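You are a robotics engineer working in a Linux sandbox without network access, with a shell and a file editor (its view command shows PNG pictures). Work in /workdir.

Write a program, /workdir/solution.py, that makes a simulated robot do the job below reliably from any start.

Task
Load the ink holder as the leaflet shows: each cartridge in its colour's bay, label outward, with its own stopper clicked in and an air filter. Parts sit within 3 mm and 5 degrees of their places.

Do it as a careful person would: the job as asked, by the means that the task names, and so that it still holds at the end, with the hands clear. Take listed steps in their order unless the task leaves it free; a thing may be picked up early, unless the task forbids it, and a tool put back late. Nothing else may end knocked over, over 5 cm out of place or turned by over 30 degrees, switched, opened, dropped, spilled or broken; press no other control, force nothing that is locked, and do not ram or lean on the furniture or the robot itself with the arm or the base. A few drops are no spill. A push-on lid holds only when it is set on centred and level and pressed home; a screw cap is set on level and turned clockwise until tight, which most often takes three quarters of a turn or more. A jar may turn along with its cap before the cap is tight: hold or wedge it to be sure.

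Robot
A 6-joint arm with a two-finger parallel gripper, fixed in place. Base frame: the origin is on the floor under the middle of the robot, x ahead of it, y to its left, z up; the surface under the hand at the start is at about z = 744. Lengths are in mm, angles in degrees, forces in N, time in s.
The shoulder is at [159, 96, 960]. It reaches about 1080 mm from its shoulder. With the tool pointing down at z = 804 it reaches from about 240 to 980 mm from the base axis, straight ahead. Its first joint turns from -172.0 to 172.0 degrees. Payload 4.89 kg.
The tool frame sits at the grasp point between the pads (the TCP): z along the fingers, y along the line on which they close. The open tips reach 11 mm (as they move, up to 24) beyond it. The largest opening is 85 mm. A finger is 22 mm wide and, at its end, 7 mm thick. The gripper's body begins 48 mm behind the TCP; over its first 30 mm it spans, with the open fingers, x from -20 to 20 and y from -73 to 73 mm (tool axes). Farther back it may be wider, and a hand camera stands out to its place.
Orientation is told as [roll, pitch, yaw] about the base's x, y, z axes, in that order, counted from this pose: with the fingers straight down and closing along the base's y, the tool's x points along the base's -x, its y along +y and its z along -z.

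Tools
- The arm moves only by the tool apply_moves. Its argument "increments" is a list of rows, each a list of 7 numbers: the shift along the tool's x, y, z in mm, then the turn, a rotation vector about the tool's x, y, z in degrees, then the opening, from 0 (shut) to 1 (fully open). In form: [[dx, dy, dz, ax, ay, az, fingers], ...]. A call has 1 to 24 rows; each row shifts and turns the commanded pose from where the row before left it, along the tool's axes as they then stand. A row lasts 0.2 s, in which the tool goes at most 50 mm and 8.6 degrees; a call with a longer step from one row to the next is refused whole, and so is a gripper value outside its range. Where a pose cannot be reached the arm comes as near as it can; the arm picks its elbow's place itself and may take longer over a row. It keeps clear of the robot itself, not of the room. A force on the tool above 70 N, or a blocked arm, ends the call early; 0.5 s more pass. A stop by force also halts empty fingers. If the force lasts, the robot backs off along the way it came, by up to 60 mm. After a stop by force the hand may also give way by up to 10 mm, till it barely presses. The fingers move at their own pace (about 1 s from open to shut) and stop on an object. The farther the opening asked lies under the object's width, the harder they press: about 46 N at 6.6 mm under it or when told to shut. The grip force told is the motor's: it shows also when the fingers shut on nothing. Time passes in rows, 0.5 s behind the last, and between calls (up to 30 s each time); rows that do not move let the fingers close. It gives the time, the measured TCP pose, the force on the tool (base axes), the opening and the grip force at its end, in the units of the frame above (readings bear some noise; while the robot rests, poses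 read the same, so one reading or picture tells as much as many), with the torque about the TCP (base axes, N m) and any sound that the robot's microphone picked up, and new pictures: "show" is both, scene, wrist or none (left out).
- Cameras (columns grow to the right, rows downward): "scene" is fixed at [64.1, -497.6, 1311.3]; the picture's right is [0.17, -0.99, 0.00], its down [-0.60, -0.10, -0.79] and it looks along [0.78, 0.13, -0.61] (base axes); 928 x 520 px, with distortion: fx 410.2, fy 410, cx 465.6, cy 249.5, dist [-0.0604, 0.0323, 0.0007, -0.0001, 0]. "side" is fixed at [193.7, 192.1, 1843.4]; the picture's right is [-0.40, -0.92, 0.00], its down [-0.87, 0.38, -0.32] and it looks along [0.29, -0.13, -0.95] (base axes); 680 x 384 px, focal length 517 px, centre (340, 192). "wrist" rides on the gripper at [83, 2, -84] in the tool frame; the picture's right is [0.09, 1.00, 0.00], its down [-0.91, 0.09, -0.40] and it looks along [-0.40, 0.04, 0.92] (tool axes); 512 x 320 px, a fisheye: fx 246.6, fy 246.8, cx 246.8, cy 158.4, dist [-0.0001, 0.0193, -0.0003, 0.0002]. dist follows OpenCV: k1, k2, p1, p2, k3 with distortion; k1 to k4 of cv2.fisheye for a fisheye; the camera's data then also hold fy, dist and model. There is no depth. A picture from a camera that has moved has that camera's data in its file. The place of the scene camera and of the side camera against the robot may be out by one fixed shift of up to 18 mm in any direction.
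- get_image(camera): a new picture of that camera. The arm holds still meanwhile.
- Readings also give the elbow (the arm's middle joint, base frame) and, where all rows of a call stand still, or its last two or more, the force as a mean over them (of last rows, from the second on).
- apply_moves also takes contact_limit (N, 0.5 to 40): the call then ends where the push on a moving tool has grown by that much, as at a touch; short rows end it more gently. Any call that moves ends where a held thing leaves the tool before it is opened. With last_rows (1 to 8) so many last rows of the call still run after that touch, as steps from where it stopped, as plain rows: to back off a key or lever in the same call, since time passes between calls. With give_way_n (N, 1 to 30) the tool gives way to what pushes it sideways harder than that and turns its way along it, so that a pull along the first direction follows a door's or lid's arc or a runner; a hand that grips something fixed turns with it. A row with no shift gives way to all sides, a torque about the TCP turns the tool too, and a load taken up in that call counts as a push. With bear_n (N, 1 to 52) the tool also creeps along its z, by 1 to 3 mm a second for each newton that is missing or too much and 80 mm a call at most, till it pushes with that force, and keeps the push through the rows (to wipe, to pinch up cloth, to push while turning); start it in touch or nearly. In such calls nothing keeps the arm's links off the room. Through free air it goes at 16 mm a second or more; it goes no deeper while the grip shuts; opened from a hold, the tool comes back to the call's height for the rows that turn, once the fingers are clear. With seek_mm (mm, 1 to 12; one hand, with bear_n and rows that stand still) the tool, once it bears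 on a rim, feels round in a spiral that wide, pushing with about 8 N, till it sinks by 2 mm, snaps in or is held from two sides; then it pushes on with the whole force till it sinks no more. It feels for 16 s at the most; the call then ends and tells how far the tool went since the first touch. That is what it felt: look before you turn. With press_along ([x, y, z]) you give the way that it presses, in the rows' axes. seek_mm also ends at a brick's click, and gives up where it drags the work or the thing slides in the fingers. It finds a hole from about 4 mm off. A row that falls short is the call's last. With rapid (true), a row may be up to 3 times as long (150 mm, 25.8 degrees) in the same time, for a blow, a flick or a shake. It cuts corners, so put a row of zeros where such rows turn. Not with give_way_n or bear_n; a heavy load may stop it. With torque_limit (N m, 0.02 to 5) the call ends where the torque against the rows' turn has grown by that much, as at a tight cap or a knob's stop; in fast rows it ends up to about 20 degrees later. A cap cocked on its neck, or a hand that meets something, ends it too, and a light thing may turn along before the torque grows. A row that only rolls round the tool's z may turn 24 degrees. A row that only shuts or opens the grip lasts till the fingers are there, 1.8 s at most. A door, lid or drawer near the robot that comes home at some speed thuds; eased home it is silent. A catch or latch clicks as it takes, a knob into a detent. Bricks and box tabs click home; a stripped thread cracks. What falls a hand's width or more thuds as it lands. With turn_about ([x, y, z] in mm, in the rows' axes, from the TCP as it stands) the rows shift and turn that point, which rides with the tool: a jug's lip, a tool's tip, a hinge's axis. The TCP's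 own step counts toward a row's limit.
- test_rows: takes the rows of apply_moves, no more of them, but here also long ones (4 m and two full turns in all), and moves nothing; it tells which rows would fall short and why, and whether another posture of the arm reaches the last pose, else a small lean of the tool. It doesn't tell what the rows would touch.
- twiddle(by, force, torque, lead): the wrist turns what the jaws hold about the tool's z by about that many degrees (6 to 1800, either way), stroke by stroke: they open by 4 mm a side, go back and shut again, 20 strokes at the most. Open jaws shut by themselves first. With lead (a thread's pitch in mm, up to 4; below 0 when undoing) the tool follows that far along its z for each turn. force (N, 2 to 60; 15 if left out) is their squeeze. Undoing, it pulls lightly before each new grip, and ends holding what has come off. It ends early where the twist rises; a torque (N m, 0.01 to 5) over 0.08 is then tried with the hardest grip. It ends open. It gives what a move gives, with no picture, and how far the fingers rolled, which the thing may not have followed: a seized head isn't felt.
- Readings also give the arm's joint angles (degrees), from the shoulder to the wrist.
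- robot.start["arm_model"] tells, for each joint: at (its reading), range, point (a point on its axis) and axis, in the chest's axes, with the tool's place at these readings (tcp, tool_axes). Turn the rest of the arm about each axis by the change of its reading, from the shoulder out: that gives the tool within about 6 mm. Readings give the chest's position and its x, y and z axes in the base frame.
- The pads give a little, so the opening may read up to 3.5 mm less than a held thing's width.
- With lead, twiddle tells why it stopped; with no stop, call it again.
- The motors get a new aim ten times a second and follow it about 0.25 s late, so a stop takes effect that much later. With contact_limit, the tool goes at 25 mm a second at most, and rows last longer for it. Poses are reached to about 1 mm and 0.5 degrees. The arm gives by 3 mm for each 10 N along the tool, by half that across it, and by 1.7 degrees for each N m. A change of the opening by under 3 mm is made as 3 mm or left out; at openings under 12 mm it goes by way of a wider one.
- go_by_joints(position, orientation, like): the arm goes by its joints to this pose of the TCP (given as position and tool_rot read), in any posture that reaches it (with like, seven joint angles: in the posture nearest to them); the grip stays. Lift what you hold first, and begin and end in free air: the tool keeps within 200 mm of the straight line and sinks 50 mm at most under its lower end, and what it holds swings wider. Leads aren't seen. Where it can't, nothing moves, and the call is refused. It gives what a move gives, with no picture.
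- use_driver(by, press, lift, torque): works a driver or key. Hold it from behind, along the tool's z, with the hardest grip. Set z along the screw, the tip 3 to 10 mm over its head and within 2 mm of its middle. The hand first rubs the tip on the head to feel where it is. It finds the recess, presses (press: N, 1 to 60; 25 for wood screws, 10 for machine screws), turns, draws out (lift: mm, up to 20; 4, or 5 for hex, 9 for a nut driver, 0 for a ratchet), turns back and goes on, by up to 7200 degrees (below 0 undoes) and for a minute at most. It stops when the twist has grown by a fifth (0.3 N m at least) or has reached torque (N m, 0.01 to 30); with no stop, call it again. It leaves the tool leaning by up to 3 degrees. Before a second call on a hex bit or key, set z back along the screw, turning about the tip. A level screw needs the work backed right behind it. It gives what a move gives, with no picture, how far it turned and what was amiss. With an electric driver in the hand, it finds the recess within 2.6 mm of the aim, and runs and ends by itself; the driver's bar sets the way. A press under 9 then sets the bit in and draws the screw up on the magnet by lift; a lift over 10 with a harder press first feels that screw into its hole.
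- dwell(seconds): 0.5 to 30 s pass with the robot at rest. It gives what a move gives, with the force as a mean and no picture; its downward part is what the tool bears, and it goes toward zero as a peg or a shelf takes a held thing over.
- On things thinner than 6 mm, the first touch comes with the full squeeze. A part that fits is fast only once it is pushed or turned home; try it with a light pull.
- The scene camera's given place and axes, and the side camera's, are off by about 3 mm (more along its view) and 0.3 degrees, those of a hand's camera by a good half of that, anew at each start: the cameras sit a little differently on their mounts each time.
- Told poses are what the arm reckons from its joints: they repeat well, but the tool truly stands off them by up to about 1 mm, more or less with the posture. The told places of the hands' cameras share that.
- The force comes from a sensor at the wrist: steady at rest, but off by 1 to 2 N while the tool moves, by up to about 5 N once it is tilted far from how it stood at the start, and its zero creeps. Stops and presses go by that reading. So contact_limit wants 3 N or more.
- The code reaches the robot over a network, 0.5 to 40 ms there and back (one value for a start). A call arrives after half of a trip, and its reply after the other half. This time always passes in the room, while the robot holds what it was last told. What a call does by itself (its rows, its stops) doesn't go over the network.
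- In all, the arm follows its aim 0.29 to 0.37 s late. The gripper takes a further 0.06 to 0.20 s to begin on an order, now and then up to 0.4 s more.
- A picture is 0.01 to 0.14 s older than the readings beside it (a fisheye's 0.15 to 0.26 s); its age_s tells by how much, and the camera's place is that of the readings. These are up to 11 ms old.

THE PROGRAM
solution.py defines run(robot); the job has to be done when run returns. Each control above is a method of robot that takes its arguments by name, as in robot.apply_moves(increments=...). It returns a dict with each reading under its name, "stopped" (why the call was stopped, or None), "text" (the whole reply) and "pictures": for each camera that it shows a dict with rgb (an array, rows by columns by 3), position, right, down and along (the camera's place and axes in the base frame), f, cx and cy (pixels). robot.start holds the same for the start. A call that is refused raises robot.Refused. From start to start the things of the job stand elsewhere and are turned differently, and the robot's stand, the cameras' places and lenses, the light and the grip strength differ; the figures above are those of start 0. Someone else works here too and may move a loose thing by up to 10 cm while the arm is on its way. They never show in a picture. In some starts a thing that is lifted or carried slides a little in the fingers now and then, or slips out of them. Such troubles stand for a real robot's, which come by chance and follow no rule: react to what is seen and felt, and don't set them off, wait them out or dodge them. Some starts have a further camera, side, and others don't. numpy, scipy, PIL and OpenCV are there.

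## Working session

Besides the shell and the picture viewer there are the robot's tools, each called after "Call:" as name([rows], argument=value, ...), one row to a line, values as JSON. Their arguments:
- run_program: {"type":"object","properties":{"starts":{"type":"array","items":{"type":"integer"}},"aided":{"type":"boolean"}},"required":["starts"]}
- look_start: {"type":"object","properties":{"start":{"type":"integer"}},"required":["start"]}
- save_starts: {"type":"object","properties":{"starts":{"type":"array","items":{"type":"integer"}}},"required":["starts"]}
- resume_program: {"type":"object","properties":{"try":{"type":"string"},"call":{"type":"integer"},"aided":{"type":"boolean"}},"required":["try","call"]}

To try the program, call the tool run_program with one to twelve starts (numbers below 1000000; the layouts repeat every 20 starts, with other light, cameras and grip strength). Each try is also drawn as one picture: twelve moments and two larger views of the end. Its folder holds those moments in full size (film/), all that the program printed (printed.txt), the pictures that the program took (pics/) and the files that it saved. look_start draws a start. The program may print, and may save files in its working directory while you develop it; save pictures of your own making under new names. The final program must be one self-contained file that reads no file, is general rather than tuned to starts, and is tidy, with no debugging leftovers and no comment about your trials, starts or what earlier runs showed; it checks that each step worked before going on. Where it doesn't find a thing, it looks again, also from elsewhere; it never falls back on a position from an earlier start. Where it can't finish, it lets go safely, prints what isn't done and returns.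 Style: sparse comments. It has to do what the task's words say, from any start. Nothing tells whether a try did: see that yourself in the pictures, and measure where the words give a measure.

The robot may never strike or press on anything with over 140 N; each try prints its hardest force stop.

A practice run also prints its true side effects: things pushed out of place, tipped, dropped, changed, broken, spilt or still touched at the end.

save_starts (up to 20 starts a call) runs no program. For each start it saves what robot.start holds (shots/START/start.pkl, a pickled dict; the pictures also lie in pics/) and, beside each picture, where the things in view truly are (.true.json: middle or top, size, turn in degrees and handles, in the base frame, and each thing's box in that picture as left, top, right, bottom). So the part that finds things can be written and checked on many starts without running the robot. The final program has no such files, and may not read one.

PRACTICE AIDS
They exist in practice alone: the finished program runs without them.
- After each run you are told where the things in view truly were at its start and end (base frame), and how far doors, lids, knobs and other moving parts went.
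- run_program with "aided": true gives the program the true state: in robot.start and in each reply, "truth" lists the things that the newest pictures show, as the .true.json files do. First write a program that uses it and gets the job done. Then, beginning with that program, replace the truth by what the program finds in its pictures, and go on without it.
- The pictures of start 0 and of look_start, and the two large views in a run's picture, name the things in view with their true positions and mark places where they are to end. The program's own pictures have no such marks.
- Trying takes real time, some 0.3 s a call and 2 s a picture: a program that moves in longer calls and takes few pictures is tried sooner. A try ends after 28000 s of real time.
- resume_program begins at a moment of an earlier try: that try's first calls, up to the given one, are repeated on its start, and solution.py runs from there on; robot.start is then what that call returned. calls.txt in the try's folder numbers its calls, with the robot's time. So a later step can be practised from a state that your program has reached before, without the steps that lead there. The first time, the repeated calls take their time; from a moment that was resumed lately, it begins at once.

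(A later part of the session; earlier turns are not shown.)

```bash
cd /workdir && cat src/h_plan.py src/j_hand.py
```

```text
class Thing:
    """A cartridge, stopper or filter; its z axis points up once it is in its place."""

    def __init__(self, kind, pose, tone=None, tries=0):
        self.kind, self.pose, self.tone = kind, pose, tone
        self.colour, self.done, self.tries = None, False, tries
        if kind == "cartridge":
            self.blocks = [(-CARTRIDGE / [2, 2, 1], CARTRIDGE * [0.5, 0.5, 0])]
            self.points = Box(*self.blocks[0]).surface(7)
        else:
            pieces = SHAPES[kind].pieces
            self.blocks = [([-piece[0, 1], -piece[0, 1], piece[0, 0]], [piece[0, 1], piece[0, 1], piece[-1, 0]]) for piece in pieces]
            rings = np.concatenate([np.linspace(a, b, 4) for piece in pieces for a, b in zip(piece, piece[1:])])
            self.points = np.concatenate([circle(z * UP, radius, 24)[:, 0] for z, radius in rings])

    @property
    def tilt(self):
        return angle_between(self.pose.R[:, 2], UP)

    @property
    def middle(self):
        return self.pose(self.points.mean(0)) if self.kind == "cartridge" else self.pose.p

    def sits_at(self, place):
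        turned = abs(heading(self.pose.R[:, 0])) if self.kind == "cartridge" else 0
        return length(self.pose.p - place) < 2.5 and max(self.tilt, turned) < 4

    def boxes(self):
        return [Box(low, high, self.pose) for low, high in self.blocks]


def along_axis(middle, axis):
    return Pose(middle, turn("yz", [angle_between(axis, UP), heading(axis)]))


class Grasp:
    """The pads closed on a point of a thing, which lies across and deep on them by so much."""

    def __init__(self, thing, R, point, across, deep, square):
        self.square = square
        on_pads = (thing.pose(thing.points) - point) @ R + [across, 0, -deep]
        inset = np.minimum(11 - abs(on_pads[:, 0]), -on_pads[:, 2])
        y = on_pads[inset > min(-1.5, inset.max() - 0.1), 1]
        self.width = round(2 * np.ptp(y)) / 2
        self.tool = Pose(point - R @ [across, -(y.min() + y.max()) / 2, tip_reach(self.width) - deep], R)
        self.in_hand = self.tool.inverse() @ thing.pose
        self.opening = None
        if thing.kind == "cartridge":
            self.hold = 4 - 0.01 * self.width - 0.03 * abs(deep - 30)
        elif square:
            line = self.in_hand(np.outer(np.linspace(-1, 1, 7) * SHAPES[thing.kind].half, UP))
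            self.hold = np.clip(np.minimum(11 - abs(line[:, 0]), tip_reach(self.width) - line[:, 2]), 0, 4.5).mean()
        else:
            self.hold = min(4, *(inset[abs(on_pads[:, 1] - side) < 0.7].max() for side in (y.min(), y.max())))

    def lean_for(self, tilt=0.0):
        """The lean of the hand at which the thing's axis has this tilt."""
        x, _, z = self.in_hand.R[:, 2]
        return wrap(180 - heading([z, -x]) + tilt)

    def overhang(self, thing, R):
        """How far the thing hangs below the fingers when the tool has these axes."""
        corners = lattice([-11, 11], [0], [tip_reach(self.width)])
        return (corners @ R[2]).min() - (self.in_hand(thing.points) @ R[2]).min()

    def tool_for(self, origin, R):
        return Pose(origin - R @ self.in_hand.p, R)


def deepest(point, R, across, floor):
    """How deep a point may lie on the pads before their corners meet the floor."""
    return (point[2] - floor - 0.2 - across * R[2, 0] - 11 * abs(R[2, 0])) / -R[2, 2]


def square_grasps(thing, floor):
    """Grasps that close square to the thing's axis, so that its pose in the hand is known."""
    axis, upright = thing.pose.R[:, 2], abs(thing.pose.R[2, 2]) > 0.97
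    if thing.kind == "cartridge":
        closings = [way for way in thing.pose.R.T[:2] if abs(way[2]) < 0.72]
        points = thing.pose([[0, 0, 0 if axis[2] > 0 else -CARTRIDGE[2]]] if upright else [[0, 0, -z] for z in (20, 35, 50, 70)])
        leans, places = np.arange(-45, 46, 15), lattice([0], [30, 18] if upright else [10])
    elif upright:
        closings, points = circle(0, 1, 24)[:12, 0], [thing.pose.p]
        leans, places = np.arange(-40, 41, 20), lattice([-6, -3, 0, 3, 6], [2, 3.7])
    else:
        closings, points = [unit(np.cross(axis, UP))], [thing.pose.p]
        leans, places = [0, *np.outer([1, -1], [6, 12, 18, 21, 25, 30, 36, 42, 48, 55]).ravel()], lattice(np.arange(-6, 7), [1, 2.5, 4, 8])
    for way, sign, lean in itertools.product(closings, (1, -1), leans):
        down = unit(way * way[2] - UP)
        R = np.stack([np.cross(sign * way, down), sign * way, down], 1) @ turn("y", -lean)
        for point in points:
            for across, deep in {(across, min(deep, deepest(point, R, across, floor))) for across, deep in places}:
                yield Grasp(thing, R, point, across, deep, True)


def rough_grasps(thing, floor):
    """Grasps from any side, good enough to fetch a small part out of a tight place."""
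    points = thing.pose(thing.points)
    middle = (points.min(0) + points.max(0)) / 2
    for yaw, lean in lattice(np.arange(-180, 180, 7.5), [0, 9, 18, 27, 36]):
        R = tool_axes(yaw, lean)
        for across in (-7.5, -6, -4.5, -3, 0, 3, 4.5, 6, 7.5):
            for deep in (deepest(middle, R, across, floor), middle[2] - points[:, 2].max() + 6):
                yield Grasp(thing, R, middle, across, deep, False)


class Planner:
    """Chooses grasps, and the poses at which a held thing goes into its place or onto the bench."""

    def __init__(self, room):
        self.room = room

    def best(self, thing, rated, usable):
        """The grasp that is best by its rating and the room it has, among the usable ones."""
        boxes, chosen, record, reached = self.room.boxes(thing), None, -np.inf, {}
        for rating, grasp in sorted(rated, key=lambda pair: -pair[0]):
            if rating + 1.8 <= record + 0.05:
                break
            key = grasp.tool.R.tobytes()
            if key not in reached:
                reached[key] = self.room.reaches(grasp.tool, boxes)
            options = []
            for gap in (4, 8, 14) if reached[key] else ():
                spare = self.spare(grasp, gap, boxes)
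                if spare < 0.7:
                    break
                options.append((rating + 0.1 * min(gap, 10) + 0.2 * spare, grasp.width + gap))
            if options and max(options)[0] > record and usable(grasp):
                chosen, (record, grasp.opening) = grasp, max(options)
        return chosen

    def spare(self, grasp, gap, boxes):
        """The room round the hand with its fingers opened by a gap; its bulky parts are given more."""
        hand = grasp.tool(self.room.hand(min(grasp.width + gap, FULL_OPENING)))
        bulky = length(hand - grasp.tool.p) > 50
        spare = clearance(hand[~bulky], boxes, 4) if hand[:, 2].min() > -1 else 0
        return spare if spare <= 0 else min(spare, clearance(hand[bulky], boxes, 8) - 4, hand[bulky, 2].min() - 4)

    @staticmethod
    def rating(grasp):
        swing, yaw = swing_and_yaw(grasp.tool.R)
        return grasp.hold - (length(swing) / 55) ** 2 - 0.002 * abs(yaw) - 0.02 * abs(grasp.in_hand.p[0])

    def floor(self, thing):
        return min(floor_under(thing.middle, self.room.boxes(thing)), max(thing.pose(thing.points)[:, 2].min(), 0) + 1)

    def grasp_to_insert(self, thing, goal):
        rated = []
        for grasp in square_grasps(thing, self.floor(thing)):
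            lean = grasp.lean_for()
            entry = grasp.overhang(thing, tool_axes(0, lean))
            if thing.kind == "cartridge":
                rated += [(self.rating(grasp), grasp)] * int(thing.tilt < 0.1 and abs(lean) < 20)
            elif abs(lean) < 73 and entry > 0.55 * SHAPES[thing.kind].stem and grasp.hold > 2:
                fully = min(entry / SHAPES[thing.kind].stem, 1.05)
                rated.append((self.rating(grasp) + 2 * fully + (fully > 1.04 and grasp.hold > 2.5), grasp))
        return self.best(thing, rated, lambda grasp: self.insertion(thing, grasp, goal))

    def grasp_to_shift(self, thing):
        rated, floor = [], self.floor(thing)
        for grasp in square_grasps(thing, floor):
            rests = self.rests(thing, grasp) if grasp.hold > 1.2 else []
            rated += [(self.rating(grasp) - cost, grasp) for cost, _ in rests[:1]]

        def usable(grasp):
            return self.setting(thing, grasp)
        chosen = self.best(thing, rated, usable)
        if chosen or thing.kind == "cartridge":
            return chosen
        askew = [(abs(grasp.in_hand.R[1, 2]), grasp) for grasp in rough_grasps(thing, floor) if grasp.hold > 0.7]
        return self.best(thing, [(self.rating(grasp) - 4 * s * np.sqrt(abs(1 - s * s)), grasp) for s, grasp in askew], usable)

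    def insertion(self, thing, grasp, goal):
        """The tool's pose with the thing in its place, or None if the hand has no room there."""
        lean, boxes = grasp.lean_for(), self.room.boxes(thing)
        if thing.kind == "cartridge":
            yaws = [-heading(tool_axes(0, lean) @ grasp.in_hand.R[:, 0])]
        else:
            yaws = np.array([0, -35, 35, -20, 20, -50, 50, -90, 90, -135, 135, 180]) + 180 * (lean < -30)
        for yaw in yaws:
            tool = grasp.tool_for(goal, tool_axes(yaw, lean))
            hand = tool(self.room.hand(grasp.width + 6))
            lift = UP * max(0, SEATED_Z + 2.5 - hand[:, 2].min()) * (thing.kind != "cartridge")
            if clearance(hand + lift, boxes) > (0.3 if thing.kind == "cartridge" else 2) and all(
                    self.room.reaches(Pose(tool.p + lift, turn("z", spare) @ tool.R), boxes) for spare in (-4, 4)):
                return tool
        return None

    @staticmethod
    def rests(thing, grasp):
        """Leans of the hand at which the thing can be let go on the bench, each with a cost, the best first."""
        if not grasp.square:
            return [(0, heading([-grasp.tool.R[2, 2], -grasp.tool.R[2, 0]]))]
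        tilts = {"cartridge": {0: 0, 90: 3}, "stopper": {90: 0, 105: 0.3, 118: 0.8}, "filter": {90: 0, 75: 0.3, 100: 0.5}}
        options = []
        for (tilt, cost), sign in itertools.product([*tilts[thing.kind].items(), (thing.tilt, 6)], (1, -1)):
            lean = grasp.lean_for(sign * tilt)
            drop = max(0, 1 - grasp.overhang(thing, tool_axes(0, lean))) if abs(lean) < 56 else np.inf
            if drop < 4:
                options.append((cost + 0.3 * drop + (lean / 55) ** 2, lean))
        return sorted(options)

    def free_spots(self, thing):
        spots = lattice([-145, -110], np.arange(-350, 401, 25), [10])
        room = np.min([box.distance(spots) - 0.3 * min(box.top, 100) for box in self.room.boxes(thing)], 0)
        worth = np.minimum(room, 55) - 0.06 * length(spots - thing.middle) - 15 * (spots[:, 0] > -120)
        return spots[np.argsort(-worth)[:10]]

    def setting(self, thing, grasp):
        """The tool's pose with the thing set down on a free spot, so that it cannot roll off the bench's front."""
        boxes = self.room.boxes(thing)
        for _, lean in self.rests(thing, grasp)[:2]:
            axes = tool_axes(0, lean) @ grasp.in_hand.R
            ahead = axes[:, 0] if abs(axes[2, 2]) > 0.9 else -axes[:, 2]
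            bearings = [0, 25, -25, 50, -50, 90, -90]
            if thing.kind == "cartridge":
                bearings = [0, 180, 90, -90] if abs(axes[2, 2]) > 0.9 else [90, -90, 45, -45]
            for bearing, spot in itertools.product(bearings, self.free_spots(thing)):
                R = tool_axes(bearing - heading(ahead), lean)
                points = grasp.in_hand(thing.points) @ R.T
                height = max(0, 1 - grasp.overhang(thing, R)) - points[:, 2].min()
                tool = Pose(spot - points.mean(0), R).at_height(height)
                hand = tool(self.room.hand(grasp.width + 12))
                clear = hand[:, 2].min() > 0.5 and clearance(np.r_[hand, points + tool.p], boxes) > 6
                if clear and self.room.reaches(tool, boxes):
                    return tool
        return None

    def dragging(self, thing):
        """The shut hand's pose on top of a thing, and the way along which it draws the thing clear."""
        boxes, points = self.room.boxes(thing), thing.pose(thing.points)
        walls = [box for box in boxes if box.top > points[:, 2].min() + 6]
        top = np.r_[thing.middle[:2], floor_under(thing.middle + 100 * UP, thing.boxes())]
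        ways = [way for way in circle(0, 60, 16)[:, 0] if (points + way)[:, 0].min() > BENCH[0][0] + 30]
        ways.sort(key=lambda way: -sum(clearance(points + way * share, walls, 80) / share for share in (0.3, 1)))
        for way, (lean, yaw) in itertools.product(ways[:3], lattice([0, 15, 30], np.arange(0, 360, 30))):
            R = tool_axes(yaw, lean)
            tool = Pose(top - R @ [11 * np.sign(lean), 0, tip_reach(0)], R)
            if all(clearance(pose(self.room.hand(0)), boxes) > 4 and self.room.reaches(pose, boxes)
                   for pose in (tool, tool.shifted(way / 2), tool.shifted(way))):
                return tool, way
        raise Setback(f"there is no room to grip a {thing.kind}")


class Hand:
    """Travels, grips, feels and presses."""

    def __init__(self, arm, room):
        self.arm, self.room = arm, room
        self.held = self.grasp = None
        self.losses = []

    def check(self, moved):
        if self.held and self.arm.width < 2.5:
            self.held = None
            self.losses.append(self.arm.tool)
            raise Setback("it slipped out of the fingers")
        if not moved:
            raise Setback(f"the arm stopped: {self.arm.reply['stopped']}")

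    def go_over(self, target):
        arm = self.arm
        body = self.room.hand(round(arm.width))
        if self.held:
            body = np.r_[body, self.grasp.in_hand(self.held.points)]
        route = self.room.route(arm.aim, target, body, self.room.boxes(), low=bool(self.held))
        way = route if self.held else route[::2]
        self.check(arm.move(route[0], *way, route[-1], step=48 if not self.held else 22 if self.held.kind == "cartridge" else 12))

    def look_from(self, tool):
        self.set_jaws(FULL_OPENING)
        self.go_over(tool)
        if length(self.arm.aim.p - tool.p) > 3:
            self.check(self.arm.move(tool, step=25))
        return self.arm.look()

    def set_jaws(self, opening):
        """Rises till the empty fingers can move freely, and sets them."""
        arm = self.arm
        if opening != arm.asked:
            swept = np.concatenate([self.room.hand(round(width)) for width in np.linspace(arm.width, opening, 3)])
            clear = self.room.route(arm.aim, arm.aim, swept, self.room.boxes(), low=False)[0]
            if clear.p[2] > arm.aim.p[2] + 3:
                arm.move(clear)
            arm.jaws(opening)

    def lower(self, target, gently=8.0, limit=4.0):
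        """Goes down to the target or to the first touch, the last stretch slowly. Gives the height left."""
        arm = self.arm
        if arm.aim.p[2] < target.p[2] + gently + 2 or arm.move(target.shifted(gently * UP), step=4.5, contact_limit=limit + 1):
            arm.move(target, step=1.5, contact_limit=limit)
        self.check(True)
        return arm.tool.p[2] - target.p[2]

    def close(self):
        """Shuts the fingers in steps, so that they cannot wedge a thing hard against another. Gives their width."""
        arm, opening = self.arm, self.arm.asked
        while arm.asked > 0:
            arm.jaws(0 if arm.width > arm.asked + 3 or arm.asked < 14 else arm.asked - 10)
            if length(arm.force) > 30:
                arm.jaws(opening)
                raise Setback("the fingers jammed")
        return arm.width

    def drag(self, tool, way):
        arm = self.arm
        self.set_jaws(0)
        self.go_over(tool)
        left = self.lower(tool.shifted(-5 * UP), 12)
        if 1 < left < 12:
            arm.move(arm.aim.shifted(way), step=4, bear_n=5, press_along=arm.downward())
        log('drag', way, 'left %.1f' % left, arm.tool.p - tool.p, arm.force) #DBG
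        arm.move(arm.aim.shifted(30 * UP), step=10)

    def take(self, thing, grasp):
        arm, closing = self.arm, grasp.tool.R[:, 1]
        before = grasp.tool.shifted(25 * unit(UP - closing * closing[2]))
        self.set_jaws(grasp.opening)
        self.go_over(before)
        if abs(closing[2]) > 0.05:
            self.lower(before, 0)
        beyond = 2.5 * (grasp.overhang(thing, grasp.tool.R) < 0.5)
        left = self.lower(grasp.tool.shifted(-beyond * UP), 0 if thing.kind == "cartridge" else 10) - beyond
        if left > 3.5:
            log('met', left, arm.tool.p, swing_and_yaw(arm.tool.R), arm.force, arm.reply['stopped']) #DBG
            raise Setback("the fingers met something")
        in_hand = arm.tool.shifted(-UP * (left if beyond and left < 1.2 else 0)).inverse() @ thing.pose
        width = self.close()
        log('take', thing.kind, thing.colour, 'sq', grasp.square, 'lean', round(grasp.lean_for()), 'hold %.1f' % grasp.hold, grasp.in_hand.p, '->', in_hand.p, 'left %.1f' % left, 'open', grasp.opening, 'w', width, arm.reply['grip_force']) #DBG
        if width < 2.5 or (grasp.square and not -2.0 < width - grasp.width < 1.5):
            arm.jaws(grasp.opening)
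            raise Setback("the fingers did not close on it as planned")
        grasp.in_hand = Pose(in_hand.p * [1, 0, 1] + grasp.in_hand.p * [0, 1, 0], grasp.in_hand.R)
        self.held, self.grasp = thing, grasp
        self.room.things.remove(thing)

    def let_go(self, gap):
        thing, self.held = self.held, None
        thing.pose = self.arm.tool @ self.grasp.in_hand
        self.room.things.append(thing)
        self.arm.jaws(self.arm.width + gap)
        self.arm.move(self.arm.aim.shifted(30 * UP), step=10)

    def put_down(self, tool):
        self.go_over(tool)
        left = self.lower(tool.shifted(-0.5 * UP))
        log('put down', tool.p, 'left %.1f' % left, self.arm.width) #DBG
        thing = self.held
        self.let_go(12)
        thing.pose = thing.pose.shifted(-UP * thing.pose(thing.points)[:, 2].min())

    def feel_in(self, bottom, depth):
        """Lowers the held thing into an opening of this depth, feeling round for it if it lands on the rim."""
        arm = self.arm
        for reach in (3, 6, None):
            left = self.lower(Pose([*arm.aim.p[:2], bottom.p[2] + max(0, depth - 6)], bottom.R), 10) + max(0, depth - 6)
            log('  feel', reach, 'left %.1f of %.1f' % (left, depth), arm.tool.p - bottom.p, arm.force, arm.width) #DBG
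            if left < depth - 2.5:
                return
            if reach:
                arm.send([arm.aim] * 2, bear_n=8, seek_mm=reach, press_along=arm.downward())
                log('  seek', arm.tool.p - bottom.p, arm.force) #DBG
        raise Setback("it did not find the opening")

    def push(self, force, farthest, until=lambda: False):
        """Presses down step by step. False if nothing resists with that force within so many millimetres."""
        arm, start, felt = self.arm, self.arm.tool.p[2], 0.0
        for _ in range(25):
            if until() or felt > force - 2:
                return True
            if start - arm.tool.p[2] > farthest:
                break
            arm.move(arm.aim.shifted(-np.clip(0.3 * (force - felt), 1, 6) * UP), step=2)
            felt = arm.rest()[2]
            log('   push %.1f' % (start - arm.tool.p[2]), arm.force, arm.heard, level=2) #DBG
        return until()

    def roomiest(self, tools, opening):
        boxes = [box for box in self.room.boxes() if box.top > 60]
        return max(tools, key=lambda tool: clearance(tool(self.room.hand(opening)), boxes, 60))

    def fish(self, y):
        """Grips a stray part in a bay by feel. False if the bay is empty."""
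        arm = self.arm
        floor = self.roomiest([Pose([BAY_X, y, BAY_FLOOR + tip_reach(20) + 1.5], tool_axes(yaw)) for yaw in (90, -90)], 27)
        for stroke in range(10):
            self.set_jaws(20)
            self.go_over(floor)
            left = self.lower(floor.shifted(24 * UP), 10) + 24
            if not arm.reply["stopped"]:
                arm.jaws(27)
                floor = floor.shifted([np.sign(arm.force[0]) * 0.6 * (abs(arm.force[0]) > 2.5), 0, 0])
                left = self.lower(floor, 30)
            if left > 3:
                arm.move(arm.aim.shifted(-2 * UP))
                arm.rest()
                pressed = arm.moment[1]
                arm.move(arm.aim.shifted(3.5 * UP))
                arm.rest()
                end = 1 if pressed < arm.moment[1] else -1
                log('  fish moments', pressed * 1000, arm.moment[1] * 1000) #DBG
            self.close()
            log('fish left %.1f' % left, arm.force, arm.width) #DBG
            arm.move(floor.shifted(38 * UP), step=8)
            if arm.width > 2.5 or (left <= 3 and not arm.reply["stopped"]):
                return arm.width > 2.5
            if left > 3:
                self.rake(y, end, (0, 18)[stroke % 2])
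        raise Setback("a stray part does not come out of its bay")

    def rake(self, y, end, slant):
        """Straddles the wall at one end of a bay and draws the inner finger towards the bay's middle."""
        arm, opening = self.arm, 50 - 8 * end
        corner = np.array([BAY_X + end * (BAY[0] / 2 - 0.7), y, BAY_FLOOR + 2 + 7 * np.sin(np.radians(slant))])
        turns = [turn("y", -end * slant) @ tool_axes(yaw) for yaw in (90, -90)]
        floor = self.roomiest([Pose(corner - R @ [0, -end * np.sign(R[0, 1]) * opening / 2, tip_reach(opening)], R) for R in turns], opening)
        self.set_jaws(opening)
        self.go_over(floor.shifted([-3 * end, 0, 0]))
        if self.lower(floor.shifted([-3 * end, 0, 26]), 0) < 2:
            arm.move(floor.shifted(26 * UP))
            left = self.lower(floor, 30)
            arm.move(arm.aim.shifted(-1.5 * (left > 2) * UP))
            arm.move(arm.aim.shifted([-9 * end, 0, 0]), step=1.5, contact_limit=15)
            log('  rake', end, slant, 'left %.1f' % left, arm.tool.p - floor.p, arm.force) #DBG
        arm.move(arm.aim.at_height(floor.p[2] + 45), step=8)
        self.look_from(Pose([BAY_X, y, 170] - tool_axes(0, -10) @ arm.mount.p, tool_axes(0, -10))) if clearance(Pose([BAY_X, y, 170] - tool_axes(0, -10) @ arm.mount.p, tool_axes(0, -10))(self.room.hand(85)), self.room.boxes()) > 12 else None #DBG
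```

```bash
cd /workdir && cat src/k_eyes.py src/g_tumbled.py src/w_dbg.py
```

```text
class Scout:
    """Finds the holder and the loose things with the hand's camera, and keeps the room's list of them."""

    def __init__(self, hand):
        self.hand, self.arm, self.room = hand, hand.arm, hand.room
        self.surveys, self.white, self.empty_places = 0, None, []

    def find_holder(self):
        arm = self.arm
        for x, y in ((560, 0), (500, -120), (620, 120), (460, 60), (660, -80)):
            arm.move(Pose([x, y, 1120], tool_axes(0)))
            score, holder = spot_holder(arm.look(), 744 + HOLDER[2])
            if score < 0.62:
                continue
            views = []
            for ahead, yaw, lean in ((-10, 0, 0), (-60, 0, 25), (20, 0, -20), (0, 90, 0), (0, -90, 0), (0, -150, 0)):
                tool = holder @ Pose([ahead, 0, 172], tool_axes(yaw, lean))
                arm.move(*arm.between(arm.aim, tool, 39, by_joints=True))
                views.append(arm.look())
            holder, mount, share = fit_holder(views, holder, arm.mount)
            log('holder', score, share, holder.p) #DBG
            if share > 0.4:
                arm.mount = mount
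                arm.work_in(holder)
                return
        raise Setback("the holder was not found")

    def survey(self):
        """Pictures of the whole bench, each time from other places."""
        ahead, aside = ((0, 0), (-25, 70), (15, -40), (-50, 35))[self.surveys % 4]
        self.surveys += 1
        views = []
        for x, lean, ys in ((-170, -10, range(-440, 441, 146)), (-15, -10, range(400, -501, -150)), (135, 0, range(-440, 441, 146))):
            for y in ys:
                tool = self.room.within_reach(Pose([x + ahead, min(y + aside, 470), 230], tool_axes(0, lean)))
                views += [self.hand.look_from(tool)] if tool else []
        return views

    def search(self):
        views, room = self.survey(), self.room
        room.things = [thing for thing in room.things if thing.done]
        if self.white is None:
            room.fixed = fixtures() + find_furnishings(views)
        self.note_cartridges(views)
        self.note_fallen(views)
        self.note_parts(views)
        log('search', [(t.kind[0], t.colour, *np.round(t.pose.p).astype(int).tolist(), round(t.tilt)) for t in room.things if not t.done]) #DBG

    def count(self, kind):
        return sum(thing.kind == kind for thing in self.room.things)

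    def note_cartridges(self, views):
        room, found = self.room, []
        for floor in (0, BAY_FLOOR, BOARD[2], HOLDER[2]):
            for pose in find_tops(views, *BENCH, floor + CARTRIDGE[2]) if self.count("cartridge") < 6 else []:
                middle = pose([[0, 0, -CARTRIDGE[2] / 2]])
                feet = pose(lattice([-22, 0, 22], [-9, 9], [-CARTRIDGE[2] / 2]))
                if clearance(middle, room.boxes()) > 10 and abs(floor_under(feet, room.fixed).max() - floor) < 6:
                    found.append(Thing("cartridge", pose))
                    room.things.append(found[-1])
        if self.white is None and found:
            tops = [(view, thing.pose(lattice([-4, 0, 4], [-8, 0, 8], [0]))) for thing in found for view in views]
            self.white = np.median([tone_at(view, top) for view, top in tops if view.shows(view.project(top)).all()], 0)
        for thing in found:
            thing.tone = body_tone(views, thing.pose, room.boxes(thing))
            if thing.tone is None:
                thing.tone = body_tone(self.views_of(thing, thing.pose.p, 3), thing.pose, room.boxes(thing))
        self.name_colours("cartridge")

    def note_fallen(self, views):
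        room = self.room
        known = [thing.colour for thing in room.things if thing.kind == "cartridge"]
        missing = [k for k, colour in enumerate(COLOURS) if colour not in known]
        if len(known) >= 6 or self.white is None:
            return
        boxes, fits = room.boxes(), []
        for near in [tool.at_height(50) for tool in self.hand.losses[-1:]] + list(spot_fallen(views, missing, self.white, boxes)):
            nearest = nearest_views(views, near.p + 20 * UP, 20, 5, boxes)
            if len(nearest) > 1:
                score, pose, tone = fit_fallen(nearest, near, boxes)
                log('fallen?', near.p, '%.2f' % score, pose.p, pose.R[:, 2], tone) #DBG
                if tone is None:
                    tone = self.part_tone(nearest, pose(-75 * UP))
                fits.append((score - 0.2 * colour_gaps(tone)[missing].min(), Thing("cartridge", pose, tone)))
        for score, thing in sorted(fits, key=first, reverse=True):
            if score > 0.25 and self.count("cartridge") < 6 and clearance(thing.middle[None], room.boxes()) > 8:
                room.things.append(thing)
        self.name_colours("cartridge")

    def note_parts(self, views):
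        room, boxes, fits = self.room, self.room.boxes(), []
        for place in spot_parts(views, boxes)[:20 + 15 * min(self.surveys, 4)]:
            nearest = nearest_views(views, place, 14, 5, boxes)
            if nearest:
                score, *fit = fit_resting(nearest, place, floor_under(place, boxes), boxes)
                fits.append((score - 0.12 / len(nearest) ** 2, *fit, nearest))
        log('fits', ' '.join('%s%.0f' % (f[1][0], 100 * f[0]) for f in sorted(fits, key=lambda fit: -fit[0])[:20])) #DBG
        for score, kind, middle, axis, nearest in sorted(fits, key=lambda fit: -fit[0]):
            apart = all(length(middle - thing.pose.p) > 13 for thing in room.things)
            doubtful = self.count(kind) >= 6 or any(length(middle - place) < 10 for place in self.empty_places)
            if apart and score > (0.53 if doubtful else max(0.34, 0.48 - 0.04 * self.surveys)):
                room.things.append(Thing(kind, along_axis(middle, axis), self.part_tone(nearest, middle)))
        self.name_colours("stopper")

    def part_tone(self, views, middle):
        tone = np.median([tone_at(view, middle + lattice(*[[-3, 0, 3]] * 3)) for view in views], 0)
        return None if self.white is None else tone - self.white

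    def name_colours(self, kind):
        """Shares out the colours that are still wanted among the loose things of a kind."""
        things = [thing for thing in self.room.things if thing.kind == kind]
        wanted = [k for k, colour in enumerate(COLOURS) if not any(thing.done and thing.colour == colour for thing in things)]
        loose = [thing for thing in things if not thing.done and thing.tone is not None]
        for thing in loose:
            thing.colour = None
        gaps = colour_gaps(np.reshape([thing.tone for thing in loose], (-1, 3)))[:, wanted]
        for row, column in zip(*linear_sum_assignment(np.minimum(gaps, 1.2))):
            doubt = 0.6 if kind == "cartridge" and len(things) == 6 else 0.35
            if gaps[row, column] < min(1.2, gaps[row].min() + doubt):
                loose[row].colour = COLOURS[wanted[column]]

    def views_of(self, thing, place, count, earlier=()):
        views = list(earlier)
        for _ in range(count):
            tool = self.room.vantage(place, thing, views)
            if tool is None:
                raise Setback("there is no room to look at it")
            views.append(self.hand.look_from(tool))
        return views

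    def inspect(self, thing, count=2):
        """Measures a thing from near by. It is struck off the list if it is not there."""
        there = self.inspect_cartridge(thing, count) if thing.kind == "cartridge" else self.inspect_part(thing)
        if not there:
            self.room.things.remove(thing)
            self.empty_places.append(thing.pose.p)
        self.name_colours("stopper")
        dbg_error(self.arm, thing, there) #DBG
        return there

    def inspect_cartridge(self, thing, count):
        place, boxes, views = thing.pose.p, self.room.boxes(thing), []
        for more in (count, 1) if thing.tilt < 3 else ():
            views = self.views_of(thing, place, more, views)
            for top in find_tops(views, place - 50, place + 50, place[2]):
                if length(top.p - place) < 12:
                    thing.pose = top
                    return True
        views = views or self.views_of(thing, thing.middle + 15 * UP, 3)
        score, pose, tone = fit_fallen(views, Pose(thing.middle, thing.pose.R), boxes)
        log('  fallen %.2f' % score, pose.p - place, tone) #DBG
        if score < 0.38 or (tone is not None and colour_gaps(tone)[COLOURS.index(thing.colour)] > 0.9):
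            return False
        thing.pose = pose
        return True

    def inspect_part(self, thing):
        place, boxes, views = thing.pose.p, self.room.boxes(thing), []
        for count, enough in ((2, 0.62), (1, 0.52), (1, 0.44)):
            views = self.views_of(thing, place, count, views)
            score, kind, middle, axis = fit_resting(views, place, floor_under(place, boxes), boxes)
            log('  fit', kind, '%.2f' % score, middle - place, level=2) #DBG
            if score > enough and all(length(middle - other.pose.p) > 11 for other in self.room.things if other is not thing):
                thing.__init__(kind, along_axis(middle, axis), self.part_tone(views, middle), thing.tries)
                return True
        return False

    def odd_bays(self):
        """The bays that do not look empty."""
        views, R = [], tool_axes(0, -10)
        for y in BAY_Y:
            tools = (Pose([BAY_X, y, z] - R @ self.arm.mount.p, R) for z in range(170, 400, 10))
            views.append(self.hand.look_from(next(
                tool for tool in tools if clearance(tool(self.room.hand(FULL_OPENING)), self.room.boxes()) > 12)))
        log('bays', bay_oddness(views)) #DBG
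        return BAY_Y[bay_oddness(views) > 0.23]

    def check_grip(self):
        """Measures the held thing anew in the fingers; it may have slid."""
        thing, grasp, view = self.hand.held, self.hand.grasp, self.arm.look()
        self.hand.check(True)
        expected = view.tool @ grasp.in_hand
        if thing.kind == "cartridge":
            closing, edges = np.abs(grasp.in_hand.R[1]), cartridge_edges(expected.local(view.pose.p))
            pose, share = max((fit_edges([view], expected.shifted(-slid * UP), *edges, (8, 4, 2, 2), np.r_[9 - 8.7 * closing, 0.1 + 9 * closing])
                               for slid in (0, 6, 12, 18)), key=lambda fit: fit[1])
        else:
            along = unit(np.cross(view.tool.R[:, 1], expected.p - view.pose.p))
            shifts = np.arange(-8, 8, 0.2)
            met, _ = Patch(view, expected.p).match(SHAPES[thing.kind], expected.p + np.outer(shifts, along),
                                                   np.tile(expected.R[:, 2], (len(shifts), 1)), False)
            share, shift = met.max(), shifts[(met - 0.01 * abs(shifts)).argmax()]
            pose = expected.shifted(view.tool.R[:, 2] * shift / (along @ view.tool.R[:, 2]) * (abs(shift) > 1))
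        seen = view.tool.inverse() @ pose
        log('  grip %.2f' % share, seen.p - grasp.in_hand.p, to_rotvec(seen.R @ grasp.in_hand.R.T), self.arm.width, 'true', dbg_inhand(self.arm, thing, expected)) #DBG
        if thing.kind == "cartridge" and share < 0.45 or abs(grasp.lean_for()) > 30 and length(seen.p - grasp.in_hand.p) > 3.5:
            raise Setback("it has slid in the fingers")
        grasp.in_hand = seen


class Wireframe:
    """Scores poses of a cartridge, given by middles and quaternions, by how its edges run along the pictures'."""
    MIDDLE = -CARTRIDGE[2] / 2 * UP

    def __init__(self, views, place, boxes):
        self.views, self.fields = views, []
        self.edges = cartridge_frame(16) - self.MIDDLE
        self.outward = np.trunc(self.edges[:, 0] / CARTRIDGE * 2.001)
        for view in views:
            rows, columns = view.covered.shape
            pixels = lattice(np.arange(rows), np.arange(columns))[:, ::-1].reshape(rows, columns, 2)
            before = view.pose.p + view.ray(pixels[::4, ::4]) * (length(place - view.pose.p) - 25)
            behind = cv2.resize(np.uint8(hidden(view.pose.p, before, boxes)), (columns, rows))
            in_sight = view.shows(pixels) & (behind == 0)
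            field = edge_field(cv2.GaussianBlur(tones(view.rgb), (0, 0), 0.8))
            sharp = np.float32(np.dstack([field * in_sight[..., None], in_sight]))
            self.fields.append((sharp, cv2.GaussianBlur(sharp, (0, 0), 3.0)))

    def score(self, middles, quaternions, rough):
        R, met, seen, facing_all = Rotation.from_quat(quaternions).as_matrix(), 0, 0, 0
        points = middles[:, None] + self.edges.reshape(-1, 3) @ R.swapaxes(1, 2)
        for view, fields in zip(self.views, self.fields):
            eyes = (view.pose.p - middles)[:, None] @ R
            facing = np.any((eyes - self.edges[:, 0]) * self.outward > 0, -1)
            pixels = view.project(points)
            doubled = -((pixels[:, 1::2] - pixels[:, ::2]) @ [1, 1j]) ** 2
            field = sample(fields[int(rough)], pixels[:, ::2]) * facing[..., None]
            met += ((field[..., 0] * doubled.real + field[..., 1] * doubled.imag) / (abs(doubled) + 1e-12)).sum(1)
            seen, facing_all = seen + field[..., 2].sum(1), facing_all + facing.sum(1)
        sunk = np.maximum(np.abs(R[:, 2]) @ CARTRIDGE / 2 - middles[:, 2] - 2, 0)
        return met / (0.6 * seen + 0.4 * facing_all + 1) - 0.01 * sunk

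    def fit(self, guesses):
        quaternions = Rotation.from_matrix([guess.R for guess in guesses]).as_quat()
        score, middle, quaternion = climb(self.score, np.array([guess.p for guess in guesses]), quaternions, 1.5)
        return score, Pose(middle, Rotation.from_quat(quaternion).as_matrix())


def fit_fallen(views, near, boxes):
    """A cartridge lying anyhow near a pose of its middle: (score, pose, tone or None)."""
    random, count = np.random.default_rng(0), 12000
    angles = random.uniform(0, 360, (count, 3))
    angles[:, :2] = np.where(random.random((count, 2)) < 0.7, np.round(angles[:, :2] / 90) * 90, angles[:, :2])
    turns = Rotation.from_euler("zyz", angles, degrees=True)
    middles = near.p + random.normal(size=(count, 3)) * 13
    support = floor_under(circle(near.p + 60 * UP, 30)[:, 0], boxes).max()
    middles[:, 2] = support * np.clip(random.uniform(-1, 1.5, count), 0, 1) + np.abs(turns.as_matrix()[:, 2]) @ CARTRIDGE / 2
    wires = Wireframe(views, near.p, boxes)
    order = np.argsort(-wires.score(middles, turns.as_quat(), True))[:150]
    _, rough = wires.fit([near] + [Pose(*guess) for guess in zip(middles[order], turns[order].as_matrix())])
    score, pose = wires.fit([rough @ Pose(z * UP, turn("x", flip)) for z, flip in lattice([-CAP, 0, CAP] * 3, [0, 180])])
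    alike = [pose @ Pose(R=turn("xz", flips)) @ Pose(-wires.MIDDLE) for flips in lattice([0, 180], [0, 180])]
    seen = [body_tone(views, pose, boxes) for pose in alike]
    darkest = np.argmin([-0.1 if tone is None else tone[0] for tone in seen])
    overlap = -clearance(pose(Box(-CARTRIDGE / 2, CARTRIDGE / 2).surface(10)), boxes)
    return score - 0.015 * max(overlap - 4, 0), alike[darkest], seen[darkest]


def spot_fallen(views, colours, white, boxes):
    """Poses of middles near which a fallen cartridge of these colours may lie, by its colour and its outline."""
    xs, ys = (np.arange(low, high, 4.0) for low, high in zip(*BENCH))
    for R in (turn("y", 90) @ turn("z", 90), turn("y", 90)):
        size = np.abs(R @ CARTRIDGE)
        layers, known = [], []
        for view in views:
            image, shown = plan_view(view, tones(view.rgb), Pose(size * UP), xs, ys)
            layers.append(np.maximum(1 - colour_gaps(image - white)[..., colours].min(-1), 0))
            known.append(shown & overlooked(view, xs, ys, size[2], boxes))
        places, _ = peaks(ndimage.gaussian_filter(consensus(layers, known, 0.3), 4), xs, ys, 40, 0.1)
        yield from (Pose([*place, size[2] / 2], R) for place in places[:len(colours)])
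        face = spot_outline(views, outline(rectangle([0, 0, 0], size), 2), size[2], *BENCH, range(0, 180, 3), boxes)
        yield face @ Pose(-size * UP / 2, R)


import pickle, time
np.set_printoptions(precision=1, suppress=True, linewidth=250)
DBG = dict(clock=0, views=[], calls=-1, t0=time.time())
import builtins, os
def log(*a, level=1):
    with (open('log.txt', 'a') if not os.path.exists('dev.py') else open('/dev/stdout', 'a')) as f:
        builtins.print(('%4.0f' if level == 1 else '   .%.0f') % DBG['clock'], *[round(float(x), 2) if isinstance(x, float) else x for x in a], file=f)
def print(*a, **k):
    if os.path.exists('dev.py') or not str(a[0]).startswith('Setback'): builtins.print(*a, **k, flush=True)
    if not os.path.exists('dev.py'): log(*a)
def dbg_note(arm, reply):
    if reply.get('clock') != DBG['clock'] or DBG['calls'] < 0: DBG['calls'] += 1
    DBG['clock'] = reply.get('clock', 0)
    if reply.get('stopped') and 'changed by as much' not in reply['stopped']: log('STOP', reply['stopped'].split(';')[0], arm.base(reply['position']), reply['tool_rot'])
    for l in reply['text'].splitlines():
        if (l.startswith('heard') and 'snap' not in l) or 'seek' in l or 'felt' in l: log('TEXT', l[:200])
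def dbg_truth(arm):
    return [dict(t, centre=arm.base(t['centre'])) for t in arm.reply.get('truth') or []]
def dbg_view(arm):
    p = {k: v for k, v in arm.reply['pictures']['wrist'].items() if k != 'rgb'}
    DBG['views'].append(dict(call=DBG['calls'], clock=DBG['clock'], pic=p, tool=(arm.tool.p, arm.tool.R), mount=(arm.mount.p, arm.mount.R), w=arm.width, truth=dbg_truth(arm), base=(arm.base.p, arm.base.R)))
    pickle.dump(DBG['views'], open('V.pkl', 'wb'))
def dbg_near(arm, thing, pose):
    c = pose([0, 0, {'cartridge': -47.5, 'stopper': -4, 'filter': -2.5}[thing.kind]])
    T = [t for t in dbg_truth(arm) if thing.kind in t['name'] and length(t['centre'] - c) < 110 and (thing.kind != 'stopper' or thing.colour not in ('orange', 'grey') or length(t['centre'] - c) < 10)]
    t = min(T, key=lambda t: length(t['centre'] - c), default=None)
    return t, c
def dbg_error(arm, thing, there):
    t, c = dbg_near(arm, thing, thing.pose)
    log('inspect', there, thing.kind, thing.colour, thing.pose.p, 'tilt %.0f head %.0f' % (thing.tilt, heading(thing.pose.R[:, 0 if thing.tilt < 10 else 2])), np.round(thing.tone * 10) if thing.kind == 'stopper' and thing.tone is not None else '', *([t['name'].split()[0], t['centre'] - c, t['tilt']] if t else []))
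def dbg_inhand(arm, thing, pose):
    t, c = dbg_near(arm, thing, pose)
    return t and str(((t['centre'] - c) @ arm.tool.R)) + ' %s' % t['tilt']
def dbg_end(job):
    job.arm.look()
    log('END calls', DBG['calls'], 'pics', len(DBG['views']), 'real %.0f cpu %.0f' % (time.time() - DBG['t0'], time.process_time()))
```

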